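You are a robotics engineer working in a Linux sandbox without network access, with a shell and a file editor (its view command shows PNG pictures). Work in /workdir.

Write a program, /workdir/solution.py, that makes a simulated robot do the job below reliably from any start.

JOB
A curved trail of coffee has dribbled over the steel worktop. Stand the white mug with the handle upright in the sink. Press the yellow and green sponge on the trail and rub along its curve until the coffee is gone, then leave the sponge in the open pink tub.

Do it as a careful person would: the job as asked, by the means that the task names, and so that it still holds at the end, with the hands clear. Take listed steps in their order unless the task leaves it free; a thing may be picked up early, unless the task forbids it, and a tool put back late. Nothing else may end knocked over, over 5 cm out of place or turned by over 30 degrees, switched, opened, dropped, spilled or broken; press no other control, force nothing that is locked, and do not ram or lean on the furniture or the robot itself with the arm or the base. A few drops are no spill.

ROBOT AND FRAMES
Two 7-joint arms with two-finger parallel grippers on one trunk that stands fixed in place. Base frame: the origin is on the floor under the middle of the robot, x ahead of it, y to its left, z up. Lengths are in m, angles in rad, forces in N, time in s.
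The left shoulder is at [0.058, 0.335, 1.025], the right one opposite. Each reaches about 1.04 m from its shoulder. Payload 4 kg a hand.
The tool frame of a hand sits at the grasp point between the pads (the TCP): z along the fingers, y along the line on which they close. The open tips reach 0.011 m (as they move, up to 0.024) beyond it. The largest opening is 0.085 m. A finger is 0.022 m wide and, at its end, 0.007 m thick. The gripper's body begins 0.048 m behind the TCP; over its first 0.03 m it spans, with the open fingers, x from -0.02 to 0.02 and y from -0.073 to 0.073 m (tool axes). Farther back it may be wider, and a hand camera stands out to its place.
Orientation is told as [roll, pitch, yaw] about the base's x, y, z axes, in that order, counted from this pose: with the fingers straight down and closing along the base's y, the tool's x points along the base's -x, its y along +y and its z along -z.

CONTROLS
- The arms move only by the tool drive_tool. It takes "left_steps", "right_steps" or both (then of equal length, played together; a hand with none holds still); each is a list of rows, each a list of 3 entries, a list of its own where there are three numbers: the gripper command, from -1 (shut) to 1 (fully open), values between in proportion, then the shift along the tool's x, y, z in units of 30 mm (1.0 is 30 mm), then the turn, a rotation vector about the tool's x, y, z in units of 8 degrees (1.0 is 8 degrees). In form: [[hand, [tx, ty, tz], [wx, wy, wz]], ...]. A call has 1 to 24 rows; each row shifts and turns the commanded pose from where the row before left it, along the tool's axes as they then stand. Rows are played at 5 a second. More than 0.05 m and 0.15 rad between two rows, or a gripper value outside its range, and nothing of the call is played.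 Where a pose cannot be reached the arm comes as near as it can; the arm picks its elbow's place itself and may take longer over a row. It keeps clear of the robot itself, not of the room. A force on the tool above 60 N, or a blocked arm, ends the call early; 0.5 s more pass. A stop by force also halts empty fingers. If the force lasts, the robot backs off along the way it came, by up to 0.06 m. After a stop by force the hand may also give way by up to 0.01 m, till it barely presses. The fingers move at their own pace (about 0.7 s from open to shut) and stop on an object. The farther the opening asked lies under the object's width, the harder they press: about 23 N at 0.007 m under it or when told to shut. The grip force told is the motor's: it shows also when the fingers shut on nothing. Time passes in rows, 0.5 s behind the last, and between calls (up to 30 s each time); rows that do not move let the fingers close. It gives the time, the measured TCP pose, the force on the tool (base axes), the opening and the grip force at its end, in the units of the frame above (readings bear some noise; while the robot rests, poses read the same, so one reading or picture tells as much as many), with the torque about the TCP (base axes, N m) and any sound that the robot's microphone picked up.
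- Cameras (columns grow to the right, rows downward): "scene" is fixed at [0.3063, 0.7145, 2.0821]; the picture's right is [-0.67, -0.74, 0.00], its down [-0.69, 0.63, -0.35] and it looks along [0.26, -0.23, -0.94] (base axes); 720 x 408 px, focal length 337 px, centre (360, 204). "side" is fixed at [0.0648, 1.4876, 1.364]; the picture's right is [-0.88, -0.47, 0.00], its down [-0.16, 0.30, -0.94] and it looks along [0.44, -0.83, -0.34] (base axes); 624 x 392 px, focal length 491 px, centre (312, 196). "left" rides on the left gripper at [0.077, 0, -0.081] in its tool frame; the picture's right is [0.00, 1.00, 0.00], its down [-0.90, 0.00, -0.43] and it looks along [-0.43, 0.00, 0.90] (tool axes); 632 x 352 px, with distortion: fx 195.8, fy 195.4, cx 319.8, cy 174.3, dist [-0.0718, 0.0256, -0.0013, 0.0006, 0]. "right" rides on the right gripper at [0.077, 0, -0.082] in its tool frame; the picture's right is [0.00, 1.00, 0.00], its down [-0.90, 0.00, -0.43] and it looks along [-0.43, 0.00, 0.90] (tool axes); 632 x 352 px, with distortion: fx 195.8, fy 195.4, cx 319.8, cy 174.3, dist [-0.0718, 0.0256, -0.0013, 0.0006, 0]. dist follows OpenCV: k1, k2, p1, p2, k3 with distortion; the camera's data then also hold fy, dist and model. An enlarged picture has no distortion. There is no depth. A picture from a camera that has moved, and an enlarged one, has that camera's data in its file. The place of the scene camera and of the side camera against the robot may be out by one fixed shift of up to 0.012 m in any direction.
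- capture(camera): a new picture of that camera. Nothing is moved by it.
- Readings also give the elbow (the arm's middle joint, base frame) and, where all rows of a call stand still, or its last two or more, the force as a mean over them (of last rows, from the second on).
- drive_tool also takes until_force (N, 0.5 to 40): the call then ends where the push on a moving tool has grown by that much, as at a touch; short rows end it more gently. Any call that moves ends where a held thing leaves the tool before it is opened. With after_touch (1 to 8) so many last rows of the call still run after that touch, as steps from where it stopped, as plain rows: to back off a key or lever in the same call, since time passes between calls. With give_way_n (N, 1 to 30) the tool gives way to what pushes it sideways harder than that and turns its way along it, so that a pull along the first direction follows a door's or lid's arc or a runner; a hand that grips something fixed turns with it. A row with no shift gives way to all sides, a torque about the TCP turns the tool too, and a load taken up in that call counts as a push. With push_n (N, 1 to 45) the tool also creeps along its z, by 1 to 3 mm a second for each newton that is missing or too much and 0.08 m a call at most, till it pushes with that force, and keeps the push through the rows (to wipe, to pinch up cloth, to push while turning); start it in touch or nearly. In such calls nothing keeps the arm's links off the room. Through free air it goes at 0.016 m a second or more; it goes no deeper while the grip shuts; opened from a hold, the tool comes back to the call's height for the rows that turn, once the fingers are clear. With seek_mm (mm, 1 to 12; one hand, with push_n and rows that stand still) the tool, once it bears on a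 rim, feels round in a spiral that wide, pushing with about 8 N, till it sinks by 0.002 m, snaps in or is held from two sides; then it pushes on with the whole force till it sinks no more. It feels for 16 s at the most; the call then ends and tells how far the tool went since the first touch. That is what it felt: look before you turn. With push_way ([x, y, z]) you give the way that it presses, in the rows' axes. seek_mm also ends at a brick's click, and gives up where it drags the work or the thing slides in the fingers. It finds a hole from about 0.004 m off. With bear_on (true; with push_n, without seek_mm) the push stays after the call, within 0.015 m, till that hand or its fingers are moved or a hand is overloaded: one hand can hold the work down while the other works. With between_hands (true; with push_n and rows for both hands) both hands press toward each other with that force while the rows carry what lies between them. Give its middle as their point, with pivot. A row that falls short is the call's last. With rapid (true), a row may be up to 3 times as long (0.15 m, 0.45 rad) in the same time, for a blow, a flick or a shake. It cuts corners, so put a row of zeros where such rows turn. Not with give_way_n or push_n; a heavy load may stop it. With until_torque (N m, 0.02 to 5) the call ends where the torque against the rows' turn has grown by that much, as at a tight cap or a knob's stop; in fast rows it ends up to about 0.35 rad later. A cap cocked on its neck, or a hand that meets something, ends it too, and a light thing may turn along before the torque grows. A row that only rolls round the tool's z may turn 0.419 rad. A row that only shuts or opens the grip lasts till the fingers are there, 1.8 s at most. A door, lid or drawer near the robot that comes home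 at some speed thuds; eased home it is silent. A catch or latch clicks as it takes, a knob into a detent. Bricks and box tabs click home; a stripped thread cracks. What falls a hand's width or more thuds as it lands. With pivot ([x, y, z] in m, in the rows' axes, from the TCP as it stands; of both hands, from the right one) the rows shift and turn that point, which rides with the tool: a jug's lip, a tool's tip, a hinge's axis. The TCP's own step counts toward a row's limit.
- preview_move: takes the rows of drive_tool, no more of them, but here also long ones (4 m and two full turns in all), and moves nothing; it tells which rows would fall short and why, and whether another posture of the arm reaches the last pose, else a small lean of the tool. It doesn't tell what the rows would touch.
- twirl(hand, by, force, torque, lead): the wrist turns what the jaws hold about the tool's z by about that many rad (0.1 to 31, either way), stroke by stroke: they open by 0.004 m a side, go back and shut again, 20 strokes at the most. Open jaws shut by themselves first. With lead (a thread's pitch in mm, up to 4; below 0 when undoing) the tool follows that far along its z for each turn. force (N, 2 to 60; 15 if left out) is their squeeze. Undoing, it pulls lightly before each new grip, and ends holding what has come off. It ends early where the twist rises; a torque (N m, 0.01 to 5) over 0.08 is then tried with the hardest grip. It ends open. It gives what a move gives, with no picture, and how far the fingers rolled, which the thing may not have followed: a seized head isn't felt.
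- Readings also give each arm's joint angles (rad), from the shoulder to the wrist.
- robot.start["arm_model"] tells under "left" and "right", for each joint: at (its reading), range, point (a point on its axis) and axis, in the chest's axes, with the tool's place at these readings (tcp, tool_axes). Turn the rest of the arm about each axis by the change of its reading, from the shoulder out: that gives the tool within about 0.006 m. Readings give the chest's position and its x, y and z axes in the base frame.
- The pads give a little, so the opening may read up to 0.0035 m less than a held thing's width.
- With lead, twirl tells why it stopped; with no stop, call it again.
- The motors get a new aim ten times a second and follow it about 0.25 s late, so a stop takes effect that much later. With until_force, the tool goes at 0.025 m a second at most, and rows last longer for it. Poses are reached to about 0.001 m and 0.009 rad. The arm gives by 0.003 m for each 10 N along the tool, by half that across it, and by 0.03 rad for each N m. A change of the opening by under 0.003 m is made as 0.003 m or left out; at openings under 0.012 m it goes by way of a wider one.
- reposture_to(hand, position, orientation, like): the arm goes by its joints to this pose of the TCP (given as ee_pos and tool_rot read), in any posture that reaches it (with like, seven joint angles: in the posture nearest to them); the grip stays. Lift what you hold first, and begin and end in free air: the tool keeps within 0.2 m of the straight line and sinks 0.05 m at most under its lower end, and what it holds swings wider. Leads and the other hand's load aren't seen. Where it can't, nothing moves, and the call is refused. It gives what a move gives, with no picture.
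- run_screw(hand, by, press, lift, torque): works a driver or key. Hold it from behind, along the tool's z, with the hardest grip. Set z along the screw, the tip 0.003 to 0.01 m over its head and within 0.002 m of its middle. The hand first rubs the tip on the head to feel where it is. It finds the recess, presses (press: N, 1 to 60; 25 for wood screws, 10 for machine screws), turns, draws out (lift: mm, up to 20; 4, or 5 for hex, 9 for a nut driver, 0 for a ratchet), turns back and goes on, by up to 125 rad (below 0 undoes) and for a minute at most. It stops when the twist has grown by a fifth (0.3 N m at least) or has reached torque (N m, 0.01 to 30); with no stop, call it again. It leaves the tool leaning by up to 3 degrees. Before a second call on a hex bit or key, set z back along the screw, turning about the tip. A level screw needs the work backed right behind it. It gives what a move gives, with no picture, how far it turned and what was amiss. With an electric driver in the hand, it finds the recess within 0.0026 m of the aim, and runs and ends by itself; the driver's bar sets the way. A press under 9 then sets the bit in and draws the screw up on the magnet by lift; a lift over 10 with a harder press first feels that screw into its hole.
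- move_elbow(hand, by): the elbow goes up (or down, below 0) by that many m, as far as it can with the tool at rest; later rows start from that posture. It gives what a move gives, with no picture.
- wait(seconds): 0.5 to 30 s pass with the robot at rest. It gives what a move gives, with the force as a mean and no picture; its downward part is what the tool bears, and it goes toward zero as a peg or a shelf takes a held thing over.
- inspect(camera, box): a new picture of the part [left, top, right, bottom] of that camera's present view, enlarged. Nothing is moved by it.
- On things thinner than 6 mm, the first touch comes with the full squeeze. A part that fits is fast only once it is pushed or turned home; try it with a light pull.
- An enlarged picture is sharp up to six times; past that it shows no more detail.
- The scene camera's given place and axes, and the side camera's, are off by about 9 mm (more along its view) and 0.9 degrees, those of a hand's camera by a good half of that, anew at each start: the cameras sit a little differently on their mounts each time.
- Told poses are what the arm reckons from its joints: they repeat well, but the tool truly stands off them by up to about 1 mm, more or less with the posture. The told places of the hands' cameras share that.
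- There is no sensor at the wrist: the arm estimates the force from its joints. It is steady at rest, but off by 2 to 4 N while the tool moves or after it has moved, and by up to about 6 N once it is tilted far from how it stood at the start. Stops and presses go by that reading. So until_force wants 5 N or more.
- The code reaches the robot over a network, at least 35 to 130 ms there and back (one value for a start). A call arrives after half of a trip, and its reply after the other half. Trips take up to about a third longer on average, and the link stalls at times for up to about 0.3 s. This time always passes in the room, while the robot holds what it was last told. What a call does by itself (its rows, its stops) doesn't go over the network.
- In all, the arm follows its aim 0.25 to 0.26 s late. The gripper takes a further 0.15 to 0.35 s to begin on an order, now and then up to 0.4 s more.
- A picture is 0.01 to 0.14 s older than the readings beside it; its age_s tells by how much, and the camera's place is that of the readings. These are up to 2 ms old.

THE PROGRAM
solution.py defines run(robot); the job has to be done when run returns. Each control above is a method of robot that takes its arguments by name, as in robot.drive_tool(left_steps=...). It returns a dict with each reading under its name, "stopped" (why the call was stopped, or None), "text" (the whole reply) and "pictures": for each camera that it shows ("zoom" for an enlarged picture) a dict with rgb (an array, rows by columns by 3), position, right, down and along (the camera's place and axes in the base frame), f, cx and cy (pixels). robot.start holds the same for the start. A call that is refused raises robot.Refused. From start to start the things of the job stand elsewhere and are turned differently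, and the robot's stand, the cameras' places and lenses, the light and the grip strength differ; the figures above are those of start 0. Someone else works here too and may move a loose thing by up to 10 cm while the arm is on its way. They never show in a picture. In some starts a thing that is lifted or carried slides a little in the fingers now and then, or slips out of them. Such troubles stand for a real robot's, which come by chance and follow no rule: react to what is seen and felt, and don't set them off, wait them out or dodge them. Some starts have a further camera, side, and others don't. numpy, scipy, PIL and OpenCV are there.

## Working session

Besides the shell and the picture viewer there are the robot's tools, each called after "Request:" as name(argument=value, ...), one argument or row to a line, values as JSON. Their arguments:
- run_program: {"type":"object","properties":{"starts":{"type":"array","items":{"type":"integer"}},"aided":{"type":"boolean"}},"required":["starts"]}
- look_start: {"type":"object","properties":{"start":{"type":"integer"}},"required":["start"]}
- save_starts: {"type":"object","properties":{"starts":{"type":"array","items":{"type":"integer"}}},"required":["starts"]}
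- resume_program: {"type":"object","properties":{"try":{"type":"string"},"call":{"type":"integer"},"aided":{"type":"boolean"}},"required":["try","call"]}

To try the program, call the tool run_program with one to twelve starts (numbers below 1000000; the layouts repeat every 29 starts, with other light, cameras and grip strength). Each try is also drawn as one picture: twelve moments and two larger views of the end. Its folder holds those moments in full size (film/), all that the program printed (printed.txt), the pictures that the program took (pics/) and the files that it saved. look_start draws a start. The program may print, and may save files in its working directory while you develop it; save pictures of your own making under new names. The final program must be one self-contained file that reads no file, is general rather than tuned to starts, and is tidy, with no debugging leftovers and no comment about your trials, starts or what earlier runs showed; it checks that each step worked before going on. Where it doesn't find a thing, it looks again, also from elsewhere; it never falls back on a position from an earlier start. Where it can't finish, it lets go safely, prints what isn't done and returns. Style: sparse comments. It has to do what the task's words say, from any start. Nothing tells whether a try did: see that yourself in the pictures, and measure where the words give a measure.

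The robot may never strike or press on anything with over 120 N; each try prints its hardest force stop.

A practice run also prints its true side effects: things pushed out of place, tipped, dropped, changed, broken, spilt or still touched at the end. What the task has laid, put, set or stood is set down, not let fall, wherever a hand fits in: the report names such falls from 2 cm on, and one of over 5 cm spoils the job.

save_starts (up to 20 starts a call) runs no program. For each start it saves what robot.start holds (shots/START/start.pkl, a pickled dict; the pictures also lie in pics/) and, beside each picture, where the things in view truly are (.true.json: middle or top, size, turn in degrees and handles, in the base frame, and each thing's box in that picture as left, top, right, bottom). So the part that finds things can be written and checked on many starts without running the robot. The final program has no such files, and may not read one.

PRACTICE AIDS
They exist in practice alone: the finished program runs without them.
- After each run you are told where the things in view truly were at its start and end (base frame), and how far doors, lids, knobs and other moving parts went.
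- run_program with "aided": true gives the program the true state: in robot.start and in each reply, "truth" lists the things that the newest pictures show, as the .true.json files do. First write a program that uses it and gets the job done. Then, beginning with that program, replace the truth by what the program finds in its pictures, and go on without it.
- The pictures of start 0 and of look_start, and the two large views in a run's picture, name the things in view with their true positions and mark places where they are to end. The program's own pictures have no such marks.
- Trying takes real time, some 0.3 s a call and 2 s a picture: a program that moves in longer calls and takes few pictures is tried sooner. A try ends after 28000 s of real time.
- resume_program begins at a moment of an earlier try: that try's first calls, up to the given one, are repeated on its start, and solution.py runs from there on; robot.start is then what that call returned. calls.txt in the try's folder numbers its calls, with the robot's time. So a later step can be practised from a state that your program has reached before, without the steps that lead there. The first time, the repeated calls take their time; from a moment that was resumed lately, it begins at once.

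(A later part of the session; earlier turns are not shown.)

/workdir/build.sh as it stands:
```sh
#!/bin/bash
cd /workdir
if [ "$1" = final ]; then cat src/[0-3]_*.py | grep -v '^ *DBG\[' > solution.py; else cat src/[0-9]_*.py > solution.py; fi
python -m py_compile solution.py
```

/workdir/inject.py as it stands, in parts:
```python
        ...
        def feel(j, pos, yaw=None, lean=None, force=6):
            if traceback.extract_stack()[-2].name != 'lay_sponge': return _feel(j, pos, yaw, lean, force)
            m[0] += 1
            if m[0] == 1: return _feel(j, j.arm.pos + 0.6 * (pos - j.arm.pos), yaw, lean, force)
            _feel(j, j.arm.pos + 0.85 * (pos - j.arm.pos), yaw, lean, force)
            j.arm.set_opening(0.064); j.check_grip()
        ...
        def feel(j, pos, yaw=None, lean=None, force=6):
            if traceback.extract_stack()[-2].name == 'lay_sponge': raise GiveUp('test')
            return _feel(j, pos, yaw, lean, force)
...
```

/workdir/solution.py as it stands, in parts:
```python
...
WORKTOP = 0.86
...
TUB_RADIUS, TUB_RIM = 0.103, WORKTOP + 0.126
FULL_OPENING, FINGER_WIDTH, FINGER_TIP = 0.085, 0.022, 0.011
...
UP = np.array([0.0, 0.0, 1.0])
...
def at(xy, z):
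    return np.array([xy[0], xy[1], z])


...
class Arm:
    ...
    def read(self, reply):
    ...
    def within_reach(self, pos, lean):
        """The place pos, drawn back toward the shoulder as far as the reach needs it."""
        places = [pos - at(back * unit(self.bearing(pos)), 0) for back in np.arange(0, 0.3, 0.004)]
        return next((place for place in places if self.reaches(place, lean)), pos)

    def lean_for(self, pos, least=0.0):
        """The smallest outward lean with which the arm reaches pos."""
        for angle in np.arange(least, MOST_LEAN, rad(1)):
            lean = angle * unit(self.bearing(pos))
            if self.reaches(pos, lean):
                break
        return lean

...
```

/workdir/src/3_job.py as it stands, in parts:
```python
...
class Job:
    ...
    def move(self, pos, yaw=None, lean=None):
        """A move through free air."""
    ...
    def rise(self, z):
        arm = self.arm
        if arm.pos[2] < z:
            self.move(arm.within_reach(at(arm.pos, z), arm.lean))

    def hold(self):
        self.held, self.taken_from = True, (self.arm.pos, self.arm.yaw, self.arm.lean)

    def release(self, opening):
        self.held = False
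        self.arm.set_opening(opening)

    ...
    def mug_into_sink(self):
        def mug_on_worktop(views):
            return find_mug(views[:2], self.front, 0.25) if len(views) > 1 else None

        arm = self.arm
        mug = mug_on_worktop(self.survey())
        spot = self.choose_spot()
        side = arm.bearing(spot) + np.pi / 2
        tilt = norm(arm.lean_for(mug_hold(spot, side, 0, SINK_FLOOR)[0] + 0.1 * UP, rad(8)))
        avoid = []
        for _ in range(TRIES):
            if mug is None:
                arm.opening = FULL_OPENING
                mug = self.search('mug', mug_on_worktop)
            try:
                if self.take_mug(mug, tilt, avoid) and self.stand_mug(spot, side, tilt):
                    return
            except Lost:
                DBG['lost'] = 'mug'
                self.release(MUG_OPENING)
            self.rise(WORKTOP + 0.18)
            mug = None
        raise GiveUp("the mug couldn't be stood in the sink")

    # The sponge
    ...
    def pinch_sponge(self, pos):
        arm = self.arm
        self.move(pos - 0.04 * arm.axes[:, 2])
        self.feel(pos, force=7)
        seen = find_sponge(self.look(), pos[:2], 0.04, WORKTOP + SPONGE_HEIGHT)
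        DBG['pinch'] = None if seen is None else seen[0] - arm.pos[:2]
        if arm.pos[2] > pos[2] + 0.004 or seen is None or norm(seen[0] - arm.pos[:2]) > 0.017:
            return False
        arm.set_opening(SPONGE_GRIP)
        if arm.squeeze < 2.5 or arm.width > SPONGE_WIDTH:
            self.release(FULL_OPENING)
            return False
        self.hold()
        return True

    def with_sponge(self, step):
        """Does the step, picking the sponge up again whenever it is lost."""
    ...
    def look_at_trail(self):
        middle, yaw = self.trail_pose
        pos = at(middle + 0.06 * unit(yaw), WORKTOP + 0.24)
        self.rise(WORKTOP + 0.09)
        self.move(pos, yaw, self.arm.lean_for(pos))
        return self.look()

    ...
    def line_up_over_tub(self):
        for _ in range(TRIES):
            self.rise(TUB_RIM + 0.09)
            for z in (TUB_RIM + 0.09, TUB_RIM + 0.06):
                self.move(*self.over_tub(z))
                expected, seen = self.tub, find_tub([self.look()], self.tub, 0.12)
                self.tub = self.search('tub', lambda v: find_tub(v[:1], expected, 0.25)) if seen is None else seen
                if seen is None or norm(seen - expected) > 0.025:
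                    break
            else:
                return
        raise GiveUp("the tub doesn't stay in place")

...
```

View /workdir/runs/013_start3/film.png

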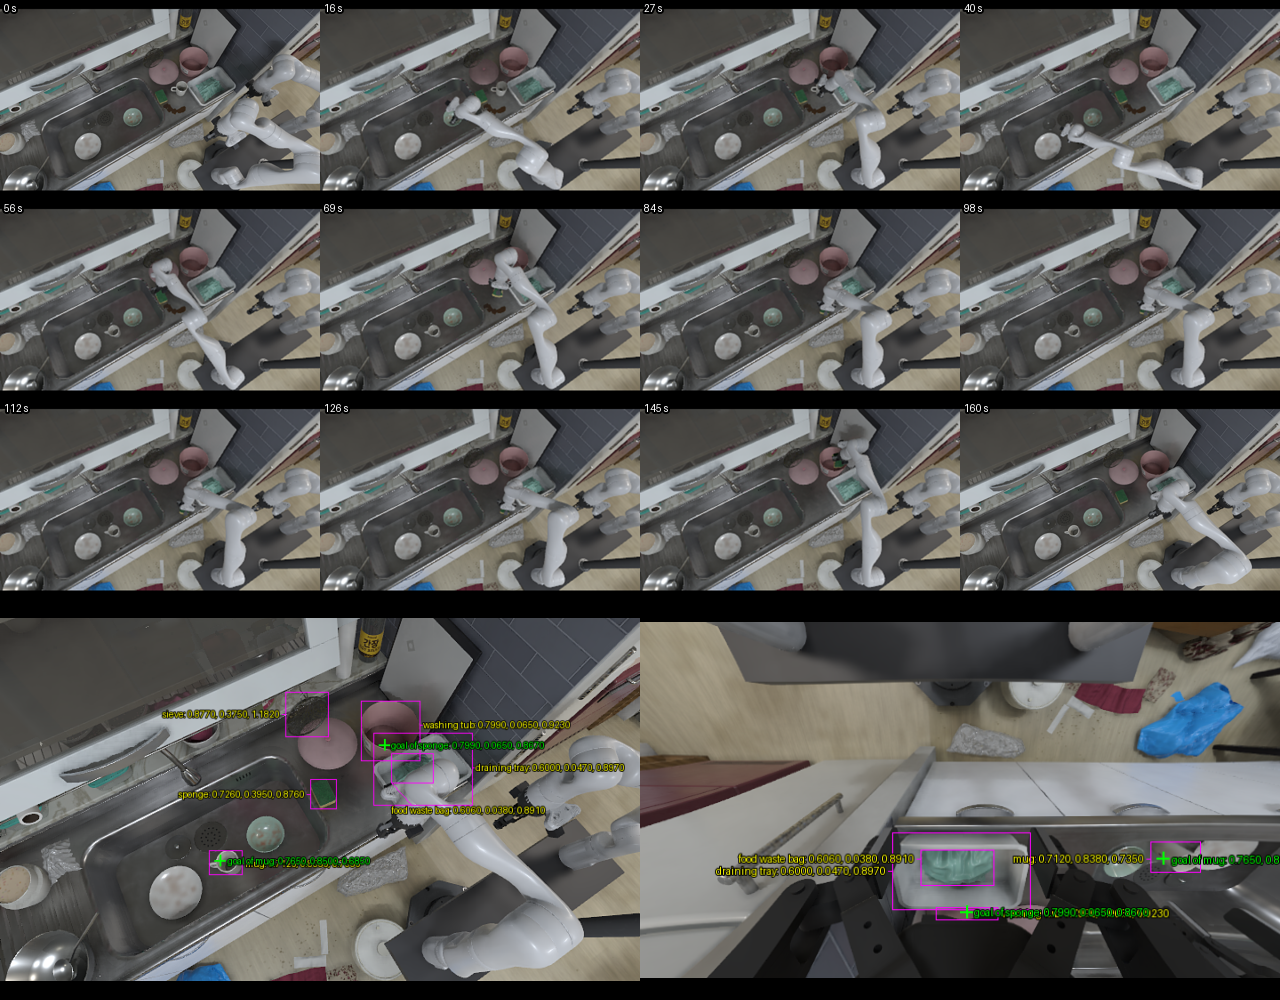

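```bash
cd /workdir && tail -22 runs/013_start3/log.txt | cut -c1-190; tail -12 runs/013_start3/calls.txt | cut -c1-150; ls runs/013_start3/pics/*left.png | tail -4; python - <<'E'
import cv2,numpy as np,glob
fs=sorted(glob.glob('/workdir/runs/013_start3/film/*.png'))
ims=[cv2.imread(f) for f in (fs[0],fs[9],fs[10],fs[11])]
print(ims[0].shape)
ims=[cv2.resize(i[60:260,360:560],None,fx=2,fy=2) for i in ims]
L=sorted(glob.glob('/workdir/runs/013_start3/pics/*left.png'))[-2:]
row2=np.hstack([cv2.resize(cv2.imread(f),(800,446)) for f in L])
cv2.imwrite('/workdir/v/m.png',np.vstack([np.hstack(ims),row2]))
E
```

```text
rub/move 123.5 [0.564 0.29  0.922] -41 [-0.  0.] w 0.0407 6.9 e0.05 Fz 0.7  
feel/feel 125.9 [0.565 0.29  0.892] -41 [0. 0.] w 0.0416 6.8 e0.05 Fz 1.7 stopped in row 2 (left hand): TOUCH 
wipe/rub 129.4 [0.564 0.294 0.886] -41 [1. 1.] w 0.0416 8.7 e0.05 Fz 7.9  
wipe/rub 132.8 [0.563 0.29  0.886] -41 [-0.  0.] w 0.0416 8.6 e0.06 Fz 6.3  
wipe/rub 136.3 [0.564 0.292 0.885] -41 [-0.  0.] w 0.0416 8.6 e0.06 Fz 8.0  
rise/move 137.5 [0.563 0.289 0.946] -41 [-0.  0.] w 0.0412 6.6 e0.06 Fz -0.9  
look_at_trail/move 139.4 [0.643 0.324 1.099] -41 [-0. -0.] w 0.0412 6.9 e0.03 Fz 0.0  
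       pic [-0.002  0.    -0.005]
       parts [0.005 0.004 0.01  0.002]
       wet 0
line_up_over_tub/move 145.0 [0.763 0.08  1.077] -199 [22. -8.] w 0.0412 6.6 e0.01 Fz -0.7  
       pic [-0.002  0.    -0.005]
       tub 0.766
line_up_over_tub/move 146.7 [0.777 0.067 1.046] -200 [21. -8.] w 0.0412 6.9 e0.01 Fz -2.1  
       pic [-0.002  0.    -0.005]
       tub 0.756
lay_sponge/move 148.1 [0.778 0.068 1.042] -200 [22. -8.] w 0.0412 6.9 e0.01 Fz -1.6  
put_back/move 150.7 [0.729 0.393 0.946] -186 [0. 0.] w 0.0412 6.9 e0.00 Fz -1.2  
feel/feel 153.9 [0.73  0.394 0.893] -186 [0. 0.] w 0.0412 7.7 e0.00 Fz 0.9 stopped in row 4 (left hand): TOUCH 
release/set_opening 155.8 [0.73  0.393 0.892] -186 [0. 0.] w 0.0731 0.1 e0.00 Fz 0.8  
rise/move 157.4 [0.686 0.39  1.06 ] -186 [-0.  0.] w 0.0731 0.1 e0.00 Fz -0.9  
withdraw/move 159.7 [0.435 0.329 1.139] -186 [-0.  0.] w 0.0731 0.0 e0.01 Fz -0.5  
72 139.4 s drive_tool
73 139.6 s capture
74 145.0 s drive_tool
75 145.3 s capture
76 146.7 s drive_tool
77 146.8 s capture
78 148.1 s drive_tool
79 150.7 s drive_tool
80 153.9 s drive_tool
81 155.8 s drive_tool
82 157.4 s drive_tool
83 159.7 s drive_tool
runs/013_start3/pics/082_left.png
runs/013_start3/pics/092_left.png
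runs/013_start3/pics/095_left.png
runs/013_start3/pics/097_left.png
(400, 640, 3)
```

View /workdir/v/m.png

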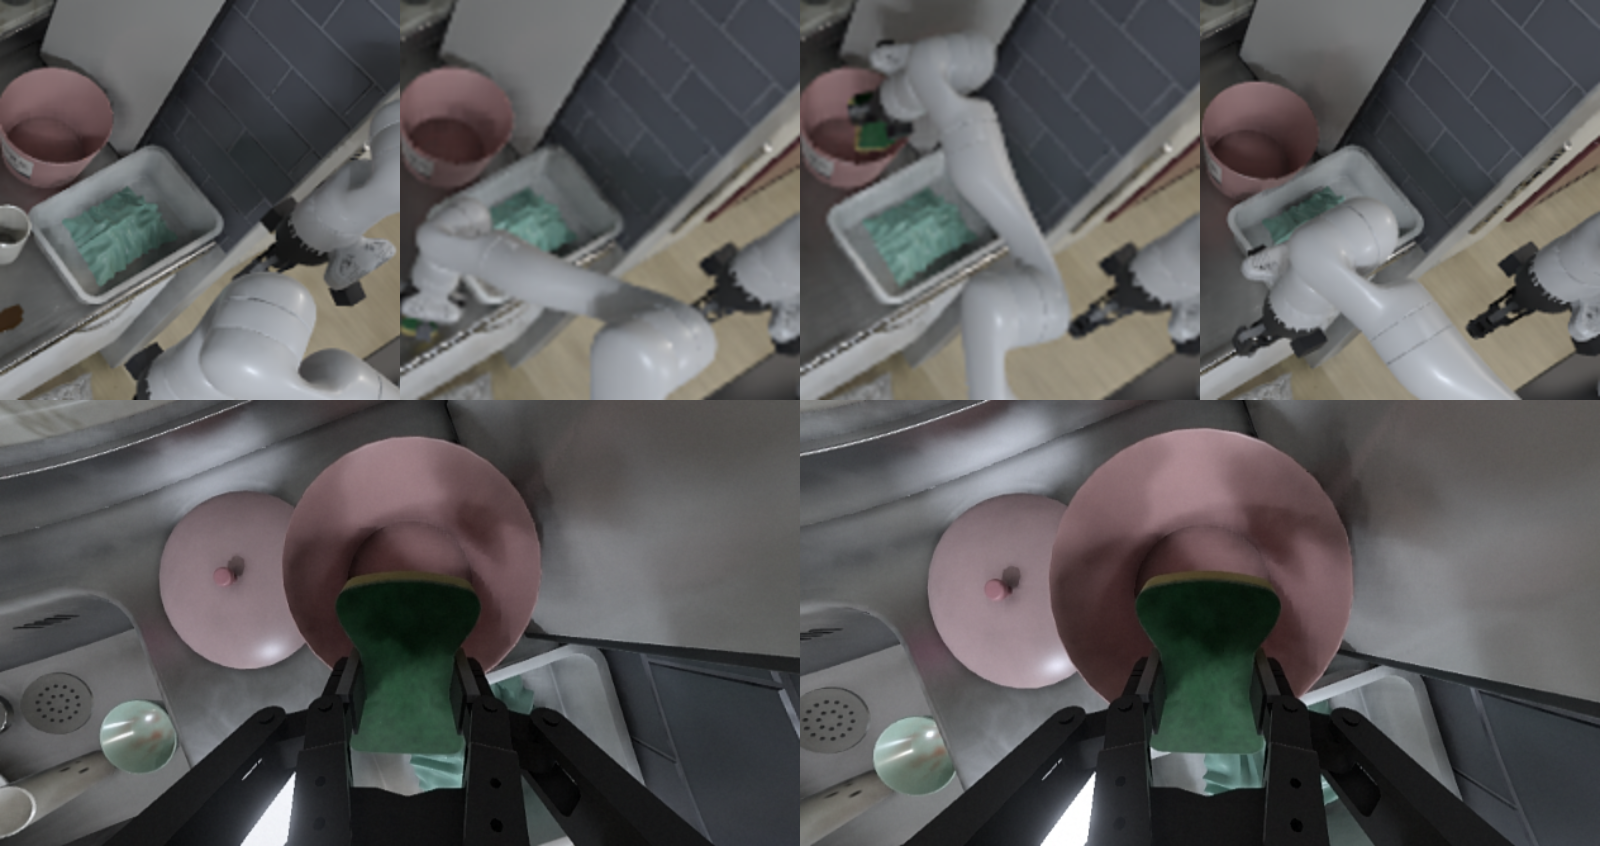

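```bash
cd /workdir && python - <<'E'
def sub(path, pairs):
    s=open(path).read()
    for a,b in pairs:
        assert s.count(a)==1,(s.count(a),a)
        s=s.replace(a,b)
    open(path,'w').write(s)
sub('src/3_job.py',[('''        self.rise(WORKTOP + 0.18)
        self.move(pos + 0.05 * UP, yaw, lean)
        self.feel(pos - 0.02 * UP)
''','''        self.rise(TUB_RIM + 0.09)
        self.move(self.arm.within_reach(at(pos, TUB_RIM + 0.09), lean), yaw, lean)
        self.move(pos + 0.05 * UP)
        self.feel(pos - 0.02 * UP)
'''),
('''            self.release(FULL_OPENING)
            return False
        self.hold()
        return True
''','''            self.release(FULL_OPENING)
            return False
        self.hold()
        self.move(arm.within_reach(at(arm.pos, WORKTOP + 0.09), arm.lean))
        return True
'''.replace("self.move(arm.within_reach(at(arm.pos, WORKTOP + 0.09), arm.lean))","self.rise(WORKTOP + 0.09)")),
("        self.rise(WORKTOP + 0.09)\n        self.move(pos, yaw, self.arm.lean_for(pos))","        self.rise(WORKTOP + 0.08)\n        self.move(pos, yaw, self.arm.lean_for(pos))"),
])
E
./build.sh && cat >> solution.py <<'E'

def MODEKEY(robot):
    y = robot.start['left_ee_pos'][1]
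    return 'A' if abs(y - 0.4049) < 0.002 or abs(y - 0.4353) < 0.002 else 'B' if abs(y - 0.5067) < 0.002 else 'C'
E
cat inject.py >> solution.py && python -m py_compile solution.py
```

```text
(no output)
```

Request:
run_program(
  starts=[2,3,4],
  aided=true,
)

```text
start 2: the program ran to its end; ended at 48 s after 29 calls; force stops 0; side effects: none; picture: runs/014_start2/film.png
truly, at the start (base frame, m): mug middle [0.65, 0.263, 0.91], turned 60.0 degrees; sink top [0.715, 0.85, 0.685], turned -90.0 degrees; sponge middle [0.662, 0.399, 0.876]; washing tub middle [0.78, 0.055, 0.923], turned -90.0 degrees; food waste bag middle [0.556, 0.038, 0.891], its own corners [[0.481, 0.133, 0.864], [0.486, -0.055, 0.864], [0.63, -0.04, 0.864], [0.631, 0.117, 0.864]], 63% lying open; draining tray middle [0.55, 0.047, 0.897], turned -90.0 degrees
truly, at the end (base frame, m): mug middle [0.648, 0.271, 0.91], turned 64.0 degrees; sink top [0.715, 0.85, 0.685], turned -90.0 degrees; sponge middle [0.662, 0.399, 0.876]; washing tub middle [0.78, 0.055, 0.923], turned -90.0 degrees; food waste bag middle [0.556, 0.038, 0.891], its own corners [[0.481, 0.133, 0.864], [0.486, -0.055, 0.864], [0.63, -0.04, 0.864], [0.631, 0.117, 0.864]], 63% lying open; draining tray middle [0.55, 0.047, 0.897], turned -90.0 degrees; sieve middle [0.827, 0.375, 1.182], turned -90.0 degrees
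truly, parts that move: tap spout turns from -35 (shut) to 25 (open) degrees: 0 at the start, 0 to 0 on the way, 0 at the end; left sink door turns from 0 (shut) to 95 (open) degrees: 0 at the start, 0 to 0 on the way, 0 at the end; right sink door turns from 0 (shut) to 95 (open) degrees: 0 at the start, 0 to 0 on the way, 0 at the end
MODE B
Not done: the mug into the sink, wiping up the coffee, the sponge into the tub (test).

start 3: the program ran to its end; ended at 162 s after 85 calls; force stops 0; side effects: none; picture: runs/014_start3/film.png
truly, at the start (base frame, m): mug middle [0.7, 0.263, 0.91], turned 60.0 degrees; sink top [0.765, 0.85, 0.685], turned -90.0 degrees; sponge middle [0.727, 0.397, 0.876]; washing tub middle [0.83, 0.055, 0.923], turned -90.0 degrees; food waste bag middle [0.606, 0.038, 0.891], its own corners [[0.531, 0.133, 0.864], [0.536, -0.055, 0.864], [0.68, -0.04, 0.864], [0.681, 0.117, 0.864]], 63% lying open; draining tray middle [0.6, 0.047, 0.897], turned -90.0 degrees
truly, at the end (base frame, m): mug middle [0.71, 0.843, 0.735], turned 64.0 degrees; sink top [0.765, 0.85, 0.685], turned -90.0 degrees; sponge middle [0.727, 0.395, 0.876]; washing tub middle [0.83, 0.055, 0.923], turned -90.0 degrees; food waste bag middle [0.606, 0.038, 0.891], its own corners [[0.531, 0.133, 0.864], [0.536, -0.055, 0.864], [0.68, -0.04, 0.864], [0.681, 0.117, 0.864]], 63% lying open; draining tray middle [0.6, 0.047, 0.897], turned -90.0 degrees; sieve middle [0.877, 0.375, 1.182], turned -90.0 degrees
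truly, parts that move: tap spout turns from -35 (shut) to 25 (open) degrees: 0 at the start, 0 to 0 on the way, 0 at the end; left sink door turns from 0 (shut) to 95 (open) degrees: 0 at the start, 0 to 0 on the way, 0 at the end; right sink door turns from 0 (shut) to 95 (open) degrees: 0 at the start, 0 to 0 on the way, 0 at the end; corner cupboard door turns from 0 (shut) to 95 (open) degrees: 0 at the start, 0 to 0 on the way, 0 at the end
MODE C
Not done: the sponge into the tub (test).

start 4: the program ran to its end; ended at 160 s after 102 calls; force stops 0; side effects: none; picture: runs/014_start4/film.png
truly, at the start (base frame, m): mug middle [0.65, 0.313, 0.91], turned 60.0 degrees; sink top [0.715, 0.9, 0.685], turned -90.0 degrees; sponge middle [0.651, 0.447, 0.876]; washing tub middle [0.78, 0.105, 0.923], turned -90.0 degrees; food waste bag middle [0.556, 0.088, 0.891], its own corners [[0.481, 0.183, 0.864], [0.486, -0.005, 0.864], [0.63, 0.01, 0.864], [0.631, 0.167, 0.864]], 63% lying open; draining tray middle [0.55, 0.097, 0.897], turned -90.0 degrees
truly, at the end (base frame, m): mug middle [0.665, 0.897, 0.735], turned 70.0 degrees; sink top [0.715, 0.9, 0.685], turned -90.0 degrees; sponge middle [0.797, 0.127, 0.88]; washing tub middle [0.78, 0.105, 0.923], turned -90.0 degrees; draining tray middle [0.55, 0.097, 0.897], turned -90.0 degrees; food waste bag middle [0.556, 0.088, 0.891], its own corners [[0.481, 0.183, 0.864], [0.486, -0.005, 0.864], [0.63, 0.01, 0.864], [0.631, 0.167, 0.864]], 63% lying open; sieve middle [0.826, 0.425, 1.182], turned -90.0 degrees
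truly, parts that move: tap spout turns from -35 (shut) to 25 (open) degrees: 0 at the start, 0 to 0 on the way, 0 at the end; left sink door turns from 0 (shut) to 95 (open) degrees: 0 at the start, 0 to 0 on the way, 0 at the end; right sink door turns from 0 (shut) to 95 (open) degrees: 0 at the start, 0 to 0 on the way, 0 at the end; corner cupboard door turns from 0 (shut) to 95 (open) degrees: 0 at the start, 0 to 0 on the way, 0 at the end
MODE A
in sink [0.659 0.879]
in sink [0.661 0.877]
LOST sponge
in tub (array([0.798, 0.126]), np.float64(0.45471927650719385))
in tub (array([0.797, 0.127]), np.float64(0.4311386828197371))
```

```bash
cd /workdir && ./build.sh final && grep -n "DBG\|open(\|print(\|LOG\|truth" solution.py; awk 'length>120' solution.py; python - <<'E'
import ast,re
src=open('/workdir/solution.py').read(); t=ast.parse(src)
for f in ast.walk(t):
    if isinstance(f,ast.FunctionDef):
        st={n.id for n in ast.walk(f) if isinstance(n,ast.Name) and isinstance(n.ctx,ast.Store)}|{a.arg for a in f.args.args}
        ld={n.id for n in ast.walk(f) if isinstance(n,ast.Name) and isinstance(n.ctx,ast.Load)}
        if st-ld-{'_','self'}: print('unused',f.name,st-ld-{'_','self'})
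        if len(re.findall(r'\b'+f.name+r'\b',src))<2: print('uncalled',f.name)
for n in t.body:
    if isinstance(n,ast.Assign):
        for x in ast.walk(n.targets[0]):
            if isinstance(x,ast.Name) and len(re.findall(r'\b'+x.id+r'\b',src))<2: print('unused const',x.id)
for a in set(re.findall(r'self\.(\w+)',src)):
    if len(re.findall(r'\.'+a+r'\b',src))<2 and f'def {a}' not in src: print('attr',a)
print('triple blank', [i for i,_ in enumerate(src.split('\n')) if src.split('\n')[i:i+3]==['','','']])
E
wc solution.py; sed -n '30,46p;316,330p;412,440p' solution.py; md5sum solution.py; cp solution.py final_v1.py
```

```text
850:        print(f"Not done: {', '.join(name for name, _ in steps)} ({trouble}).")
triple blank []
  851  4337 36559 solution.py
def unit(angle):
    return np.array([np.cos(angle), np.sin(angle)])


def at(xy, z):
    return np.array([xy[0], xy[1], z])


def wrap(angle):
    return (angle + np.pi) % (2 * np.pi) - np.pi


class Grid:
    """A level square of cells; rows run along x, columns along y."""

    def __init__(self, centre, half, cell):
        self.cell = cell
    step = (means[0] - means[1])[outline]
    order = np.argsort(grid.xy[outline] @ main_axes(grid.xy[trail])[:, 0])
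    return max(part.mean() for part in np.array_split(step[order], 4))


TOOL_DOWN = np.diag([-1.0, 1.0, -1.0])
MOST_LEAN = rad(32)
MOST_ROWS = 24


def attitude(yaw, lean):
    """The tool's axes: turned by yaw about the vertical, then the fingers swung toward the level vector lean."""
    swing = Rotation.from_rotvec([lean[1], -lean[0], 0])
    return (swing * Rotation.from_euler('z', yaw)).as_matrix() @ TOOL_DOWN

        bearing = np.arctan2(wrist[1], wrist[0])
        lift = np.arccos(wrist[2] / span) - np.arccos(np.clip((a * a + span * span - b * b) / (2 * a * span), -1, 1))
        bend = np.arccos(np.clip((span * span - a * a - b * b) / (2 * a * b), -1, 1))
        like = [-bearing, lift, 0, bend, 0, np.pi - lift - bend, bearing - yaw - np.pi]
        self.yaw = yaw
        self.read(self.robot.reposture_to(hand=self.side, position=self.pos.tolist(), orientation=[0, 0, float(yaw)],
                                          like=[float(q) for q in like]))

    def raise_elbow(self):
        with suppress(self.robot.Refused):
            self.read(self.robot.move_elbow(hand=self.side, by=0.15))


TRIES = 5
LOOK_HEIGHT = WORKTOP + 0.28
MUG_GRIP_DEPTH, MUG_OPENING = 0.015, 0.046
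SPONGE_GRIP = 0.04
WIPE_FORCE = 8


class Lost(Exception):
    """The thing is no longer in the fingers."""


def mug_hold(mug, side, tilt, floor=WORKTOP):
    """The pose that pinches the mug's wall on this side, leaning along the wall."""
    pos = at(mug + (MUG_RADIUS - MUG_WALL / 2) * unit(side), floor + MUG_HEIGHT - MUG_GRIP_DEPTH)
    return pos, side - 1.5 * np.pi, tilt * unit(side - np.pi / 2)

a211b89d99001bbfb8c471595792c95f  solution.py
```

Request:
run_program(
  starts=[203,204,205,206,207,208,209,210,211,212,214,215],
)

```text
start 203: the program ran to its end; ended at 142 s after 73 calls; force stops 0; side effects: none; picture: runs/015_start203/film.png
truly, at the start (base frame, m): mug middle [0.631, 0.269, 0.91], turned -91.0 degrees; sink top [0.715, 0.85, 0.685], turned -90.0 degrees; sponge middle [0.646, 0.389, 0.876]; washing tub middle [0.78, 0.055, 0.923], turned -90.0 degrees; food waste bag middle [0.556, 0.038, 0.891], its own corners [[0.481, 0.133, 0.864], [0.486, -0.055, 0.864], [0.63, -0.04, 0.864], [0.631, 0.117, 0.864]], 63% lying open; draining tray middle [0.55, 0.047, 0.897], turned -90.0 degrees
truly, at the end (base frame, m): mug middle [0.661, 0.819, 0.735], turned -57.0 degrees; sink top [0.715, 0.85, 0.685], turned -90.0 degrees; sponge middle [0.786, 0.055, 0.88]; washing tub middle [0.78, 0.055, 0.923], turned -90.0 degrees; sieve middle [0.827, 0.375, 1.182], turned -90.0 degrees; draining tray middle [0.55, 0.047, 0.897], turned -90.0 degrees; food waste bag middle [0.556, 0.038, 0.891], its own corners [[0.481, 0.133, 0.864], [0.486, -0.055, 0.864], [0.63, -0.04, 0.864], [0.631, 0.117, 0.864]], 63% lying open
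truly, parts that move: tap spout turns from -35 (shut) to 25 (open) degrees: 0 at the start, 0 to 0 on the way, 0 at the end; left sink door turns from 0 (shut) to 95 (open) degrees: 0 at the start, 0 to 0 on the way, 0 at the end; right sink door turns from 0 (shut) to 95 (open) degrees: 0 at the start, 0 to 0 on the way, 0 at the end; corner cupboard door turns from 0 (shut) to 95 (open) degrees: 0 at the start, 0 to 0 on the way, 0 at the end

start 204: the program ran to its end; ended at 146 s after 81 calls; force stops 0; side effects: none; picture: runs/015_start204/film.png
truly, at the start (base frame, m): mug middle [0.628, 0.311, 0.91], turned -172.0 degrees; sink top [0.715, 0.9, 0.685], turned -90.0 degrees; sponge middle [0.73, 0.43, 0.876]; washing tub middle [0.78, 0.105, 0.923], turned -90.0 degrees; food waste bag middle [0.556, 0.088, 0.891], its own corners [[0.481, 0.183, 0.864], [0.486, -0.005, 0.864], [0.63, 0.01, 0.864], [0.631, 0.167, 0.864]], 63% lying open; draining tray middle [0.55, 0.097, 0.897], turned -90.0 degrees
truly, at the end (base frame, m): mug middle [0.637, 0.868, 0.735], turned -138.0 degrees; sink top [0.715, 0.9, 0.685], turned -90.0 degrees; sponge middle [0.783, 0.105, 0.88]; washing tub middle [0.78, 0.105, 0.923], turned -90.0 degrees; draining tray middle [0.55, 0.097, 0.897], turned -90.0 degrees; food waste bag middle [0.556, 0.088, 0.891], its own corners [[0.481, 0.183, 0.864], [0.486, -0.005, 0.864], [0.63, 0.01, 0.864], [0.631, 0.167, 0.864]], 63% lying open; sieve middle [0.827, 0.425, 1.182], turned -90.0 degrees
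truly, parts that move: tap spout turns from -35 (shut) to 25 (open) degrees: 0 at the start, 0 to 0 on the way, 0 at the end; left sink door turns from 0 (shut) to 95 (open) degrees: 0 at the start, 0 to 0 on the way, 0 at the end; right sink door turns from 0 (shut) to 95 (open) degrees: 0 at the start, 0 to 0 on the way, 0 at the end; dish soap pump slides from 0 (shut) to 13 (open) mm: -0 at the start, -0 to -0 on the way, -0 at the end; corner cupboard door turns from 0 (shut) to 95 (open) degrees: 0 at the start, 0 to 0 on the way, 0 at the end

start 205: the program ran to its end; ended at 141 s after 75 calls; force stops 0; side effects: none; picture: runs/015_start205/film.png
truly, at the start (base frame, m): mug middle [0.65, 0.263, 0.91], turned 60.0 degrees; sink top [0.715, 0.85, 0.685], turned -90.0 degrees; sponge middle [0.662, 0.399, 0.876]; washing tub middle [0.78, 0.055, 0.923], turned -90.0 degrees; food waste bag middle [0.556, 0.038, 0.891], its own corners [[0.481, 0.133, 0.864], [0.486, -0.055, 0.864], [0.63, -0.04, 0.864], [0.631, 0.117, 0.864]], 63% lying open; draining tray middle [0.55, 0.047, 0.897], turned -90.0 degrees; chopping board middle [0.825, -0.091, 1.09], turned 180.0 degrees
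truly, at the end (base frame, m): mug middle [0.662, 0.848, 0.735], turned 77.0 degrees; sink top [0.715, 0.85, 0.685], turned -90.0 degrees; sponge middle [0.787, 0.052, 0.88]; washing tub middle [0.78, 0.055, 0.923], turned -90.0 degrees; food waste bag middle [0.556, 0.038, 0.891], its own corners [[0.481, 0.133, 0.864], [0.486, -0.055, 0.864], [0.63, -0.04, 0.864], [0.631, 0.117, 0.864]], 63% lying open; draining tray middle [0.55, 0.047, 0.897], turned -90.0 degrees; sieve middle [0.827, 0.375, 1.182], turned -90.0 degrees
truly, parts that move: tap spout turns from -35 (shut) to 25 (open) degrees: 0 at the start, 0 to 0 on the way, 0 at the end; left sink door turns from 0 (shut) to 95 (open) degrees: 0 at the start, 0 to 0 on the way, 0 at the end; right sink door turns from 0 (shut) to 95 (open) degrees: 0 at the start, 0 to 0 on the way, 0 at the end; corner cupboard door turns from 0 (shut) to 95 (open) degrees: 0 at the start, 0 to 0 on the way, 0 at the end

start 206: the program ran to its end; ended at 157 s after 88 calls; force stops 0; side effects: none; picture: runs/015_start206/film.png
truly, at the start (base frame, m): mug middle [0.7, 0.263, 0.91], turned 60.0 degrees; sink top [0.765, 0.85, 0.685], turned -90.0 degrees; sponge middle [0.727, 0.397, 0.876]; washing tub middle [0.83, 0.055, 0.923], turned -90.0 degrees; food waste bag middle [0.606, 0.038, 0.891], its own corners [[0.531, 0.133, 0.864], [0.536, -0.055, 0.864], [0.68, -0.04, 0.864], [0.681, 0.117, 0.864]], 63% lying open; draining tray middle [0.6, 0.047, 0.897], turned -90.0 degrees
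truly, at the end (base frame, m): mug middle [0.708, 0.853, 0.735], turned 67.0 degrees; sink top [0.765, 0.85, 0.685], turned -90.0 degrees; sponge middle [0.84, 0.053, 0.88]; washing tub middle [0.83, 0.055, 0.923], turned -90.0 degrees; draining tray middle [0.6, 0.047, 0.897], turned -90.0 degrees; food waste bag middle [0.606, 0.038, 0.891], its own corners [[0.531, 0.133, 0.864], [0.536, -0.055, 0.864], [0.68, -0.04, 0.864], [0.681, 0.117, 0.864]], 63% lying open; sieve middle [0.877, 0.375, 1.182], turned -90.0 degrees
truly, parts that move: tap spout turns from -35 (shut) to 25 (open) degrees: 0 at the start, 0 to 0 on the way, 0 at the end; left sink door turns from 0 (shut) to 95 (open) degrees: 0 at the start, 0 to 0 on the way, 0 at the end; right sink door turns from 0 (shut) to 95 (open) degrees: 0 at the start, 0 to 0 on the way, 0 at the end; corner cupboard door turns from 0 (shut) to 95 (open) degrees: 0 at the start, 0 to 0 on the way, 0 at the end

start 207: the program ran to its end; ended at 145 s after 77 calls; force stops 0; side effects: none; picture: runs/015_start207/film.png
truly, at the start (base frame, m): mug middle [0.65, 0.313, 0.91], turned 60.0 degrees; sink top [0.715, 0.9, 0.685], turned -90.0 degrees; sponge middle [0.651, 0.447, 0.876]; washing tub middle [0.78, 0.105, 0.923], turned -90.0 degrees; food waste bag middle [0.556, 0.088, 0.891], its own corners [[0.481, 0.183, 0.864], [0.486, -0.005, 0.864], [0.63, 0.01, 0.864], [0.631, 0.167, 0.864]], 63% lying open; draining tray middle [0.55, 0.097, 0.897], turned -90.0 degrees
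truly, at the end (base frame, m): mug middle [0.659, 0.899, 0.735], turned 73.0 degrees; sink top [0.715, 0.9, 0.685], turned -90.0 degrees; sponge middle [0.779, 0.106, 0.88]; washing tub middle [0.78, 0.105, 0.923], turned -90.0 degrees; draining tray middle [0.55, 0.097, 0.897], turned -90.0 degrees; food waste bag middle [0.556, 0.088, 0.891], its own corners [[0.481, 0.183, 0.864], [0.486, -0.005, 0.864], [0.63, 0.01, 0.864], [0.631, 0.167, 0.864]], 63% lying open; sieve middle [0.827, 0.425, 1.182], turned -90.0 degrees
truly, parts that move: tap spout turns from -35 (shut) to 25 (open) degrees: 0 at the start, 0 to 0 on the way, 0 at the end; left sink door turns from 0 (shut) to 95 (open) degrees: 0 at the start, 0 to 0 on the way, 0 at the end; right sink door turns from 0 (shut) to 95 (open) degrees: 0 at the start, 0 to 0 on the way, 0 at the end; corner cupboard door turns from 0 (shut) to 95 (open) degrees: 0 at the start, 0 to 0 on the way, 0 at the end

start 208: the program ran to its end; ended at 143 s after 78 calls; force stops 0; side effects: none; picture: runs/015_start208/film.png
truly, at the start (base frame, m): mug middle [0.694, 0.267, 0.91], turned -7.0 degrees; sink top [0.765, 0.85, 0.685], turned -90.0 degrees; sponge middle [0.78, 0.38, 0.876]; washing tub middle [0.83, 0.055, 0.923], turned -90.0 degrees; food waste bag middle [0.606, 0.038, 0.891], its own corners [[0.531, 0.133, 0.864], [0.536, -0.055, 0.864], [0.68, -0.04, 0.864], [0.681, 0.117, 0.864]], 63% lying open; draining tray middle [0.6, 0.047, 0.897], turned -90.0 degrees; chopping board middle [0.875, -0.091, 1.09], turned 180.0 degrees
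truly, at the end (base frame, m): mug middle [0.718, 0.827, 0.735], turned 38.0 degrees; sink top [0.765, 0.85, 0.685], turned -90.0 degrees; sponge middle [0.848, 0.048, 0.88]; washing tub middle [0.83, 0.055, 0.923], turned -90.0 degrees; food waste bag middle [0.606, 0.038, 0.891], its own corners [[0.531, 0.133, 0.864], [0.536, -0.055, 0.864], [0.68, -0.04, 0.864], [0.681, 0.117, 0.864]], 63% lying open; draining tray middle [0.6, 0.047, 0.897], turned -90.0 degrees; sieve middle [0.877, 0.375, 1.182], turned -90.0 degrees
truly, parts that move: tap spout turns from -35 (shut) to 25 (open) degrees: 0 at the start, 0 to 0 on the way, 0 at the end; left sink door turns from 0 (shut) to 95 (open) degrees: 0 at the start, 0 to 0 on the way, 0 at the end; right sink door turns from 0 (shut) to 95 (open) degrees: 0 at the start, 0 to 0 on the way, 0 at the end; dish soap pump slides from 0 (shut) to 13 (open) mm: -0 at the start, -0 to -0 on the way, -0 at the end; corner cupboard door turns from 0 (shut) to 95 (open) degrees: 0 at the start, 0 to 0 on the way, 0 at the end

start 209: the program ran to its end; ended at 133 s after 73 calls; force stops 0; side effects: none; picture: runs/015_start209/film.png
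truly, at the start (base frame, m): mug middle [0.635, 0.251, 0.91], turned -178.0 degrees; sink top [0.765, 0.85, 0.685], turned -90.0 degrees; sponge middle [0.78, 0.38, 0.876]; washing tub middle [0.83, 0.055, 0.923], turned -90.0 degrees; food waste bag middle [0.606, 0.038, 0.891], its own corners [[0.531, 0.133, 0.864], [0.536, -0.055, 0.864], [0.68, -0.04, 0.864], [0.681, 0.117, 0.864]], 63% lying open; draining tray middle [0.6, 0.047, 0.897], turned -90.0 degrees
truly, at the end (base frame, m): mug middle [0.692, 0.807, 0.735], turned -148.0 degrees; sink top [0.765, 0.85, 0.685], turned -90.0 degrees; sponge middle [0.845, 0.052, 0.88]; washing tub middle [0.83, 0.055, 0.923], turned -90.0 degrees; draining tray middle [0.6, 0.047, 0.897], turned -90.0 degrees; food waste bag middle [0.606, 0.038, 0.891], its own corners [[0.531, 0.133, 0.864], [0.536, -0.055, 0.864], [0.68, -0.04, 0.864], [0.681, 0.117, 0.864]], 63% lying open; sieve middle [0.877, 0.375, 1.182], turned -90.0 degrees
truly, parts that move: tap spout turns from -35 (shut) to 25 (open) degrees: 0 at the start, 0 to 0 on the way, 0 at the end; left sink door turns from 0 (shut) to 95 (open) degrees: 0 at the start, 0 to 0 on the way, 0 at the end; right sink door turns from 0 (shut) to 95 (open) degrees: 0 at the start, 0 to 0 on the way, 0 at the end; dish soap pump slides from 0 (shut) to 13 (open) mm: -0 at the start, -0 to -0 on the way, -0 at the end; corner cupboard door turns from 0 (shut) to 95 (open) degrees: 0 at the start, 0 to 0 on the way, 0 at the end

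start 210: the program ran to its end; ended at 155 s after 81 calls; force stops 0; side effects: none; picture: runs/015_start210/film.png
truly, at the start (base frame, m): mug middle [0.706, 0.269, 0.91], turned 179.0 degrees; sink top [0.765, 0.85, 0.685], turned -90.0 degrees; sponge middle [0.78, 0.38, 0.876]; washing tub middle [0.83, 0.055, 0.923], turned -90.0 degrees; food waste bag middle [0.606, 0.038, 0.891], its own corners [[0.531, 0.133, 0.864], [0.536, -0.055, 0.864], [0.68, -0.04, 0.864], [0.681, 0.117, 0.864]], 63% lying open; draining tray middle [0.6, 0.047, 0.897], turned -90.0 degrees; chopping board middle [0.875, -0.091, 1.09], turned 180.0 degrees
truly, at the end (base frame, m): mug middle [0.681, 0.81, 0.735], turned -156.0 degrees; sink top [0.765, 0.85, 0.685], turned -90.0 degrees; sponge middle [0.836, 0.054, 0.88]; washing tub middle [0.83, 0.055, 0.923], turned -90.0 degrees; food waste bag middle [0.606, 0.038, 0.891], its own corners [[0.531, 0.133, 0.864], [0.536, -0.055, 0.864], [0.68, -0.04, 0.864], [0.681, 0.117, 0.864]], 63% lying open; draining tray middle [0.6, 0.047, 0.897], turned -90.0 degrees; sieve middle [0.877, 0.375, 1.182], turned -90.0 degrees
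truly, parts that move: tap spout turns from -35 (shut) to 25 (open) degrees: 0 at the start, 0 to 0 on the way, 0 at the end; left sink door turns from 0 (shut) to 95 (open) degrees: 0 at the start, 0 to 0 on the way, 0 at the end; right sink door turns from 0 (shut) to 95 (open) degrees: 0 at the start, 0 to 0 on the way, 0 at the end; dish soap pump slides from 0 (shut) to 13 (open) mm: -0 at the start, -0 to -0 on the way, -0 at the end; corner cupboard door turns from 0 (shut) to 95 (open) degrees: 0 at the start, 0 to 0 on the way, 0 at the end

start 211: the program ran to its end; ended at 146 s after 81 calls; force stops 0; side effects: none; picture: runs/015_start211/film.png
truly, at the start (base frame, m): mug middle [0.545, 0.313, 0.91], turned 4.0 degrees; sink top [0.715, 0.9, 0.685], turned -90.0 degrees; sponge middle [0.679, 0.422, 0.876]; washing tub middle [0.78, 0.105, 0.923], turned -90.0 degrees; food waste bag middle [0.556, 0.088, 0.891], its own corners [[0.481, 0.183, 0.864], [0.486, -0.005, 0.864], [0.63, 0.01, 0.864], [0.631, 0.167, 0.864]], 63% lying open; draining tray middle [0.55, 0.097, 0.897], turned -90.0 degrees; chopping board middle [0.825, -0.041, 1.09], turned 180.0 degrees
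truly, at the end (base frame, m): mug middle [0.663, 0.889, 0.735], turned 41.0 degrees; sink top [0.715, 0.9, 0.685], turned -90.0 degrees; sponge middle [0.783, 0.105, 0.88]; washing tub middle [0.78, 0.105, 0.923], turned -90.0 degrees; draining tray middle [0.55, 0.097, 0.897], turned -90.0 degrees; food waste bag middle [0.556, 0.088, 0.891], its own corners [[0.481, 0.183, 0.864], [0.486, -0.005, 0.864], [0.63, 0.01, 0.864], [0.631, 0.167, 0.864]], 63% lying open; sieve middle [0.827, 0.425, 1.182], turned -90.0 degrees
truly, parts that move: tap spout turns from -35 (shut) to 25 (open) degrees: 0 at the start, 0 to 0 on the way, 0 at the end; left sink door turns from 0 (shut) to 95 (open) degrees: 0 at the start, 0 to 0 on the way, 0 at the end; right sink door turns from 0 (shut) to 95 (open) degrees: 0 at the start, 0 to 0 on the way, 0 at the end; corner cupboard door turns from 0 (shut) to 95 (open) degrees: 0 at the start, 0 to 0 on the way, 0 at the end

start 212: the program ran to its end; ended at 156 s after 88 calls; force stops 0; side effects: none; picture: runs/015_start212/film.png
truly, at the start (base frame, m): mug middle [0.639, 0.266, 0.91], turned -178.0 degrees; sink top [0.715, 0.85, 0.685], turned -90.0 degrees; sponge middle [0.658, 0.39, 0.876]; washing tub middle [0.78, 0.055, 0.923], turned -90.0 degrees; food waste bag middle [0.556, 0.038, 0.891], its own corners [[0.481, 0.133, 0.864], [0.486, -0.055, 0.864], [0.63, -0.04, 0.864], [0.631, 0.117, 0.864]], 63% lying open; draining tray middle [0.55, 0.047, 0.897], turned -90.0 degrees; chopping board middle [0.825, -0.091, 1.09], turned 180.0 degrees
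truly, at the end (base frame, m): mug middle [0.629, 0.802, 0.735], turned -152.0 degrees; sink top [0.715, 0.85, 0.685], turned -90.0 degrees; sponge middle [0.795, 0.049, 0.88]; washing tub middle [0.78, 0.055, 0.923], turned -90.0 degrees; food waste bag middle [0.556, 0.038, 0.891], its own corners [[0.481, 0.133, 0.864], [0.486, -0.055, 0.864], [0.63, -0.04, 0.864], [0.631, 0.117, 0.864]], 63% lying open; draining tray middle [0.55, 0.047, 0.897], turned -90.0 degrees; sieve middle [0.827, 0.375, 1.182], turned -90.0 degrees
truly, parts that move: tap spout turns from -35 (shut) to 25 (open) degrees: 0 at the start, 0 to 0 on the way, 0 at the end; left sink door turns from 0 (shut) to 95 (open) degrees: 0 at the start, 0 to 0 on the way, 0 at the end; right sink door turns from 0 (shut) to 95 (open) degrees: 0 at the start, 0 to 0 on the way, 0 at the end; corner cupboard door turns from 0 (shut) to 95 (open) degrees: 0 at the start, 0 to 0 on the way, 0 at the end

start 214: the program ran to its end; ended at 147 s after 73 calls; force stops 0; side effects: none; picture: runs/015_start214/film.png
truly, at the start (base frame, m): mug middle [0.716, 0.267, 0.91], turned 3.0 degrees; sink top [0.765, 0.85, 0.685], turned -90.0 degrees; sponge middle [0.699, 0.394, 0.876]; washing tub middle [0.83, 0.055, 0.923], turned -90.0 degrees; food waste bag middle [0.606, 0.038, 0.891], its own corners [[0.531, 0.133, 0.864], [0.536, -0.055, 0.864], [0.68, -0.04, 0.864], [0.681, 0.117, 0.864]], 63% lying open; draining tray middle [0.6, 0.047, 0.897], turned -90.0 degrees
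truly, at the end (base frame, m): mug middle [0.718, 0.848, 0.735], turned 38.0 degrees; sink top [0.765, 0.85, 0.685], turned -90.0 degrees; sponge middle [0.848, 0.047, 0.88]; washing tub middle [0.83, 0.055, 0.923], turned -90.0 degrees; food waste bag middle [0.606, 0.038, 0.891], its own corners [[0.531, 0.133, 0.864], [0.536, -0.055, 0.864], [0.68, -0.04, 0.864], [0.681, 0.117, 0.864]], 63% lying open; draining tray middle [0.6, 0.047, 0.897], turned -90.0 degrees; sieve middle [0.877, 0.375, 1.182], turned -90.0 degrees
truly, parts that move: tap spout turns from -35 (shut) to 25 (open) degrees: 0 at the start, 0 to 0 on the way, 0 at the end; left sink door turns from 0 (shut) to 95 (open) degrees: 0 at the start, 0 to 0 on the way, 0 at the end; right sink door turns from 0 (shut) to 95 (open) degrees: 0 at the start, 0 to 0 on the way, 0 at the end; corner cupboard door turns from 0 (shut) to 95 (open) degrees: 0 at the start, 0 to 0 on the way, 0 at the end

start 215: the program ran to its end; ended at 158 s after 81 calls; force stops 0; side effects: none; picture: runs/015_start215/film.png
truly, at the start (base frame, m): mug middle [0.658, 0.262, 0.91], turned 172.0 degrees; sink top [0.715, 0.85, 0.685], turned -90.0 degrees; sponge middle [0.671, 0.393, 0.876]; washing tub middle [0.78, 0.055, 0.923], turned -90.0 degrees; food waste bag middle [0.556, 0.038, 0.891], its own corners [[0.481, 0.133, 0.864], [0.486, -0.055, 0.864], [0.63, -0.04, 0.864], [0.631, 0.117, 0.864]], 63% lying open; draining tray middle [0.55, 0.047, 0.897], turned -90.0 degrees; chopping board middle [0.825, -0.091, 1.09], turned 180.0 degrees; sieve middle [0.827, 0.375, 1.182], turned -90.0 degrees
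truly, at the end (base frame, m): mug middle [0.642, 0.827, 0.735], turned -154.0 degrees; sink top [0.715, 0.85, 0.685], turned -90.0 degrees; sponge middle [0.788, 0.053, 0.88]; washing tub middle [0.78, 0.055, 0.923], turned -90.0 degrees; food waste bag middle [0.556, 0.038, 0.891], its own corners [[0.481, 0.133, 0.864], [0.486, -0.055, 0.864], [0.63, -0.04, 0.864], [0.631, 0.117, 0.864]], 63% lying open; draining tray middle [0.55, 0.047, 0.897], turned -90.0 degrees; sieve middle [0.827, 0.375, 1.182], turned -90.0 degrees
truly, parts that move: tap spout turns from -35 (shut) to 25 (open) degrees: 0 at the start, 0 to 0 on the way, 0 at the end; left sink door turns from 0 (shut) to 95 (open) degrees: 0 at the start, 0 to 0 on the way, 0 at the end; right sink door turns from 0 (shut) to 95 (open) degrees: 0 at the start, 0 to 0 on the way, 0 at the end; corner cupboard door turns from 0 (shut) to 95 (open) degrees: 0 at the start, 0 to 0 on the way, 0 at the end
```

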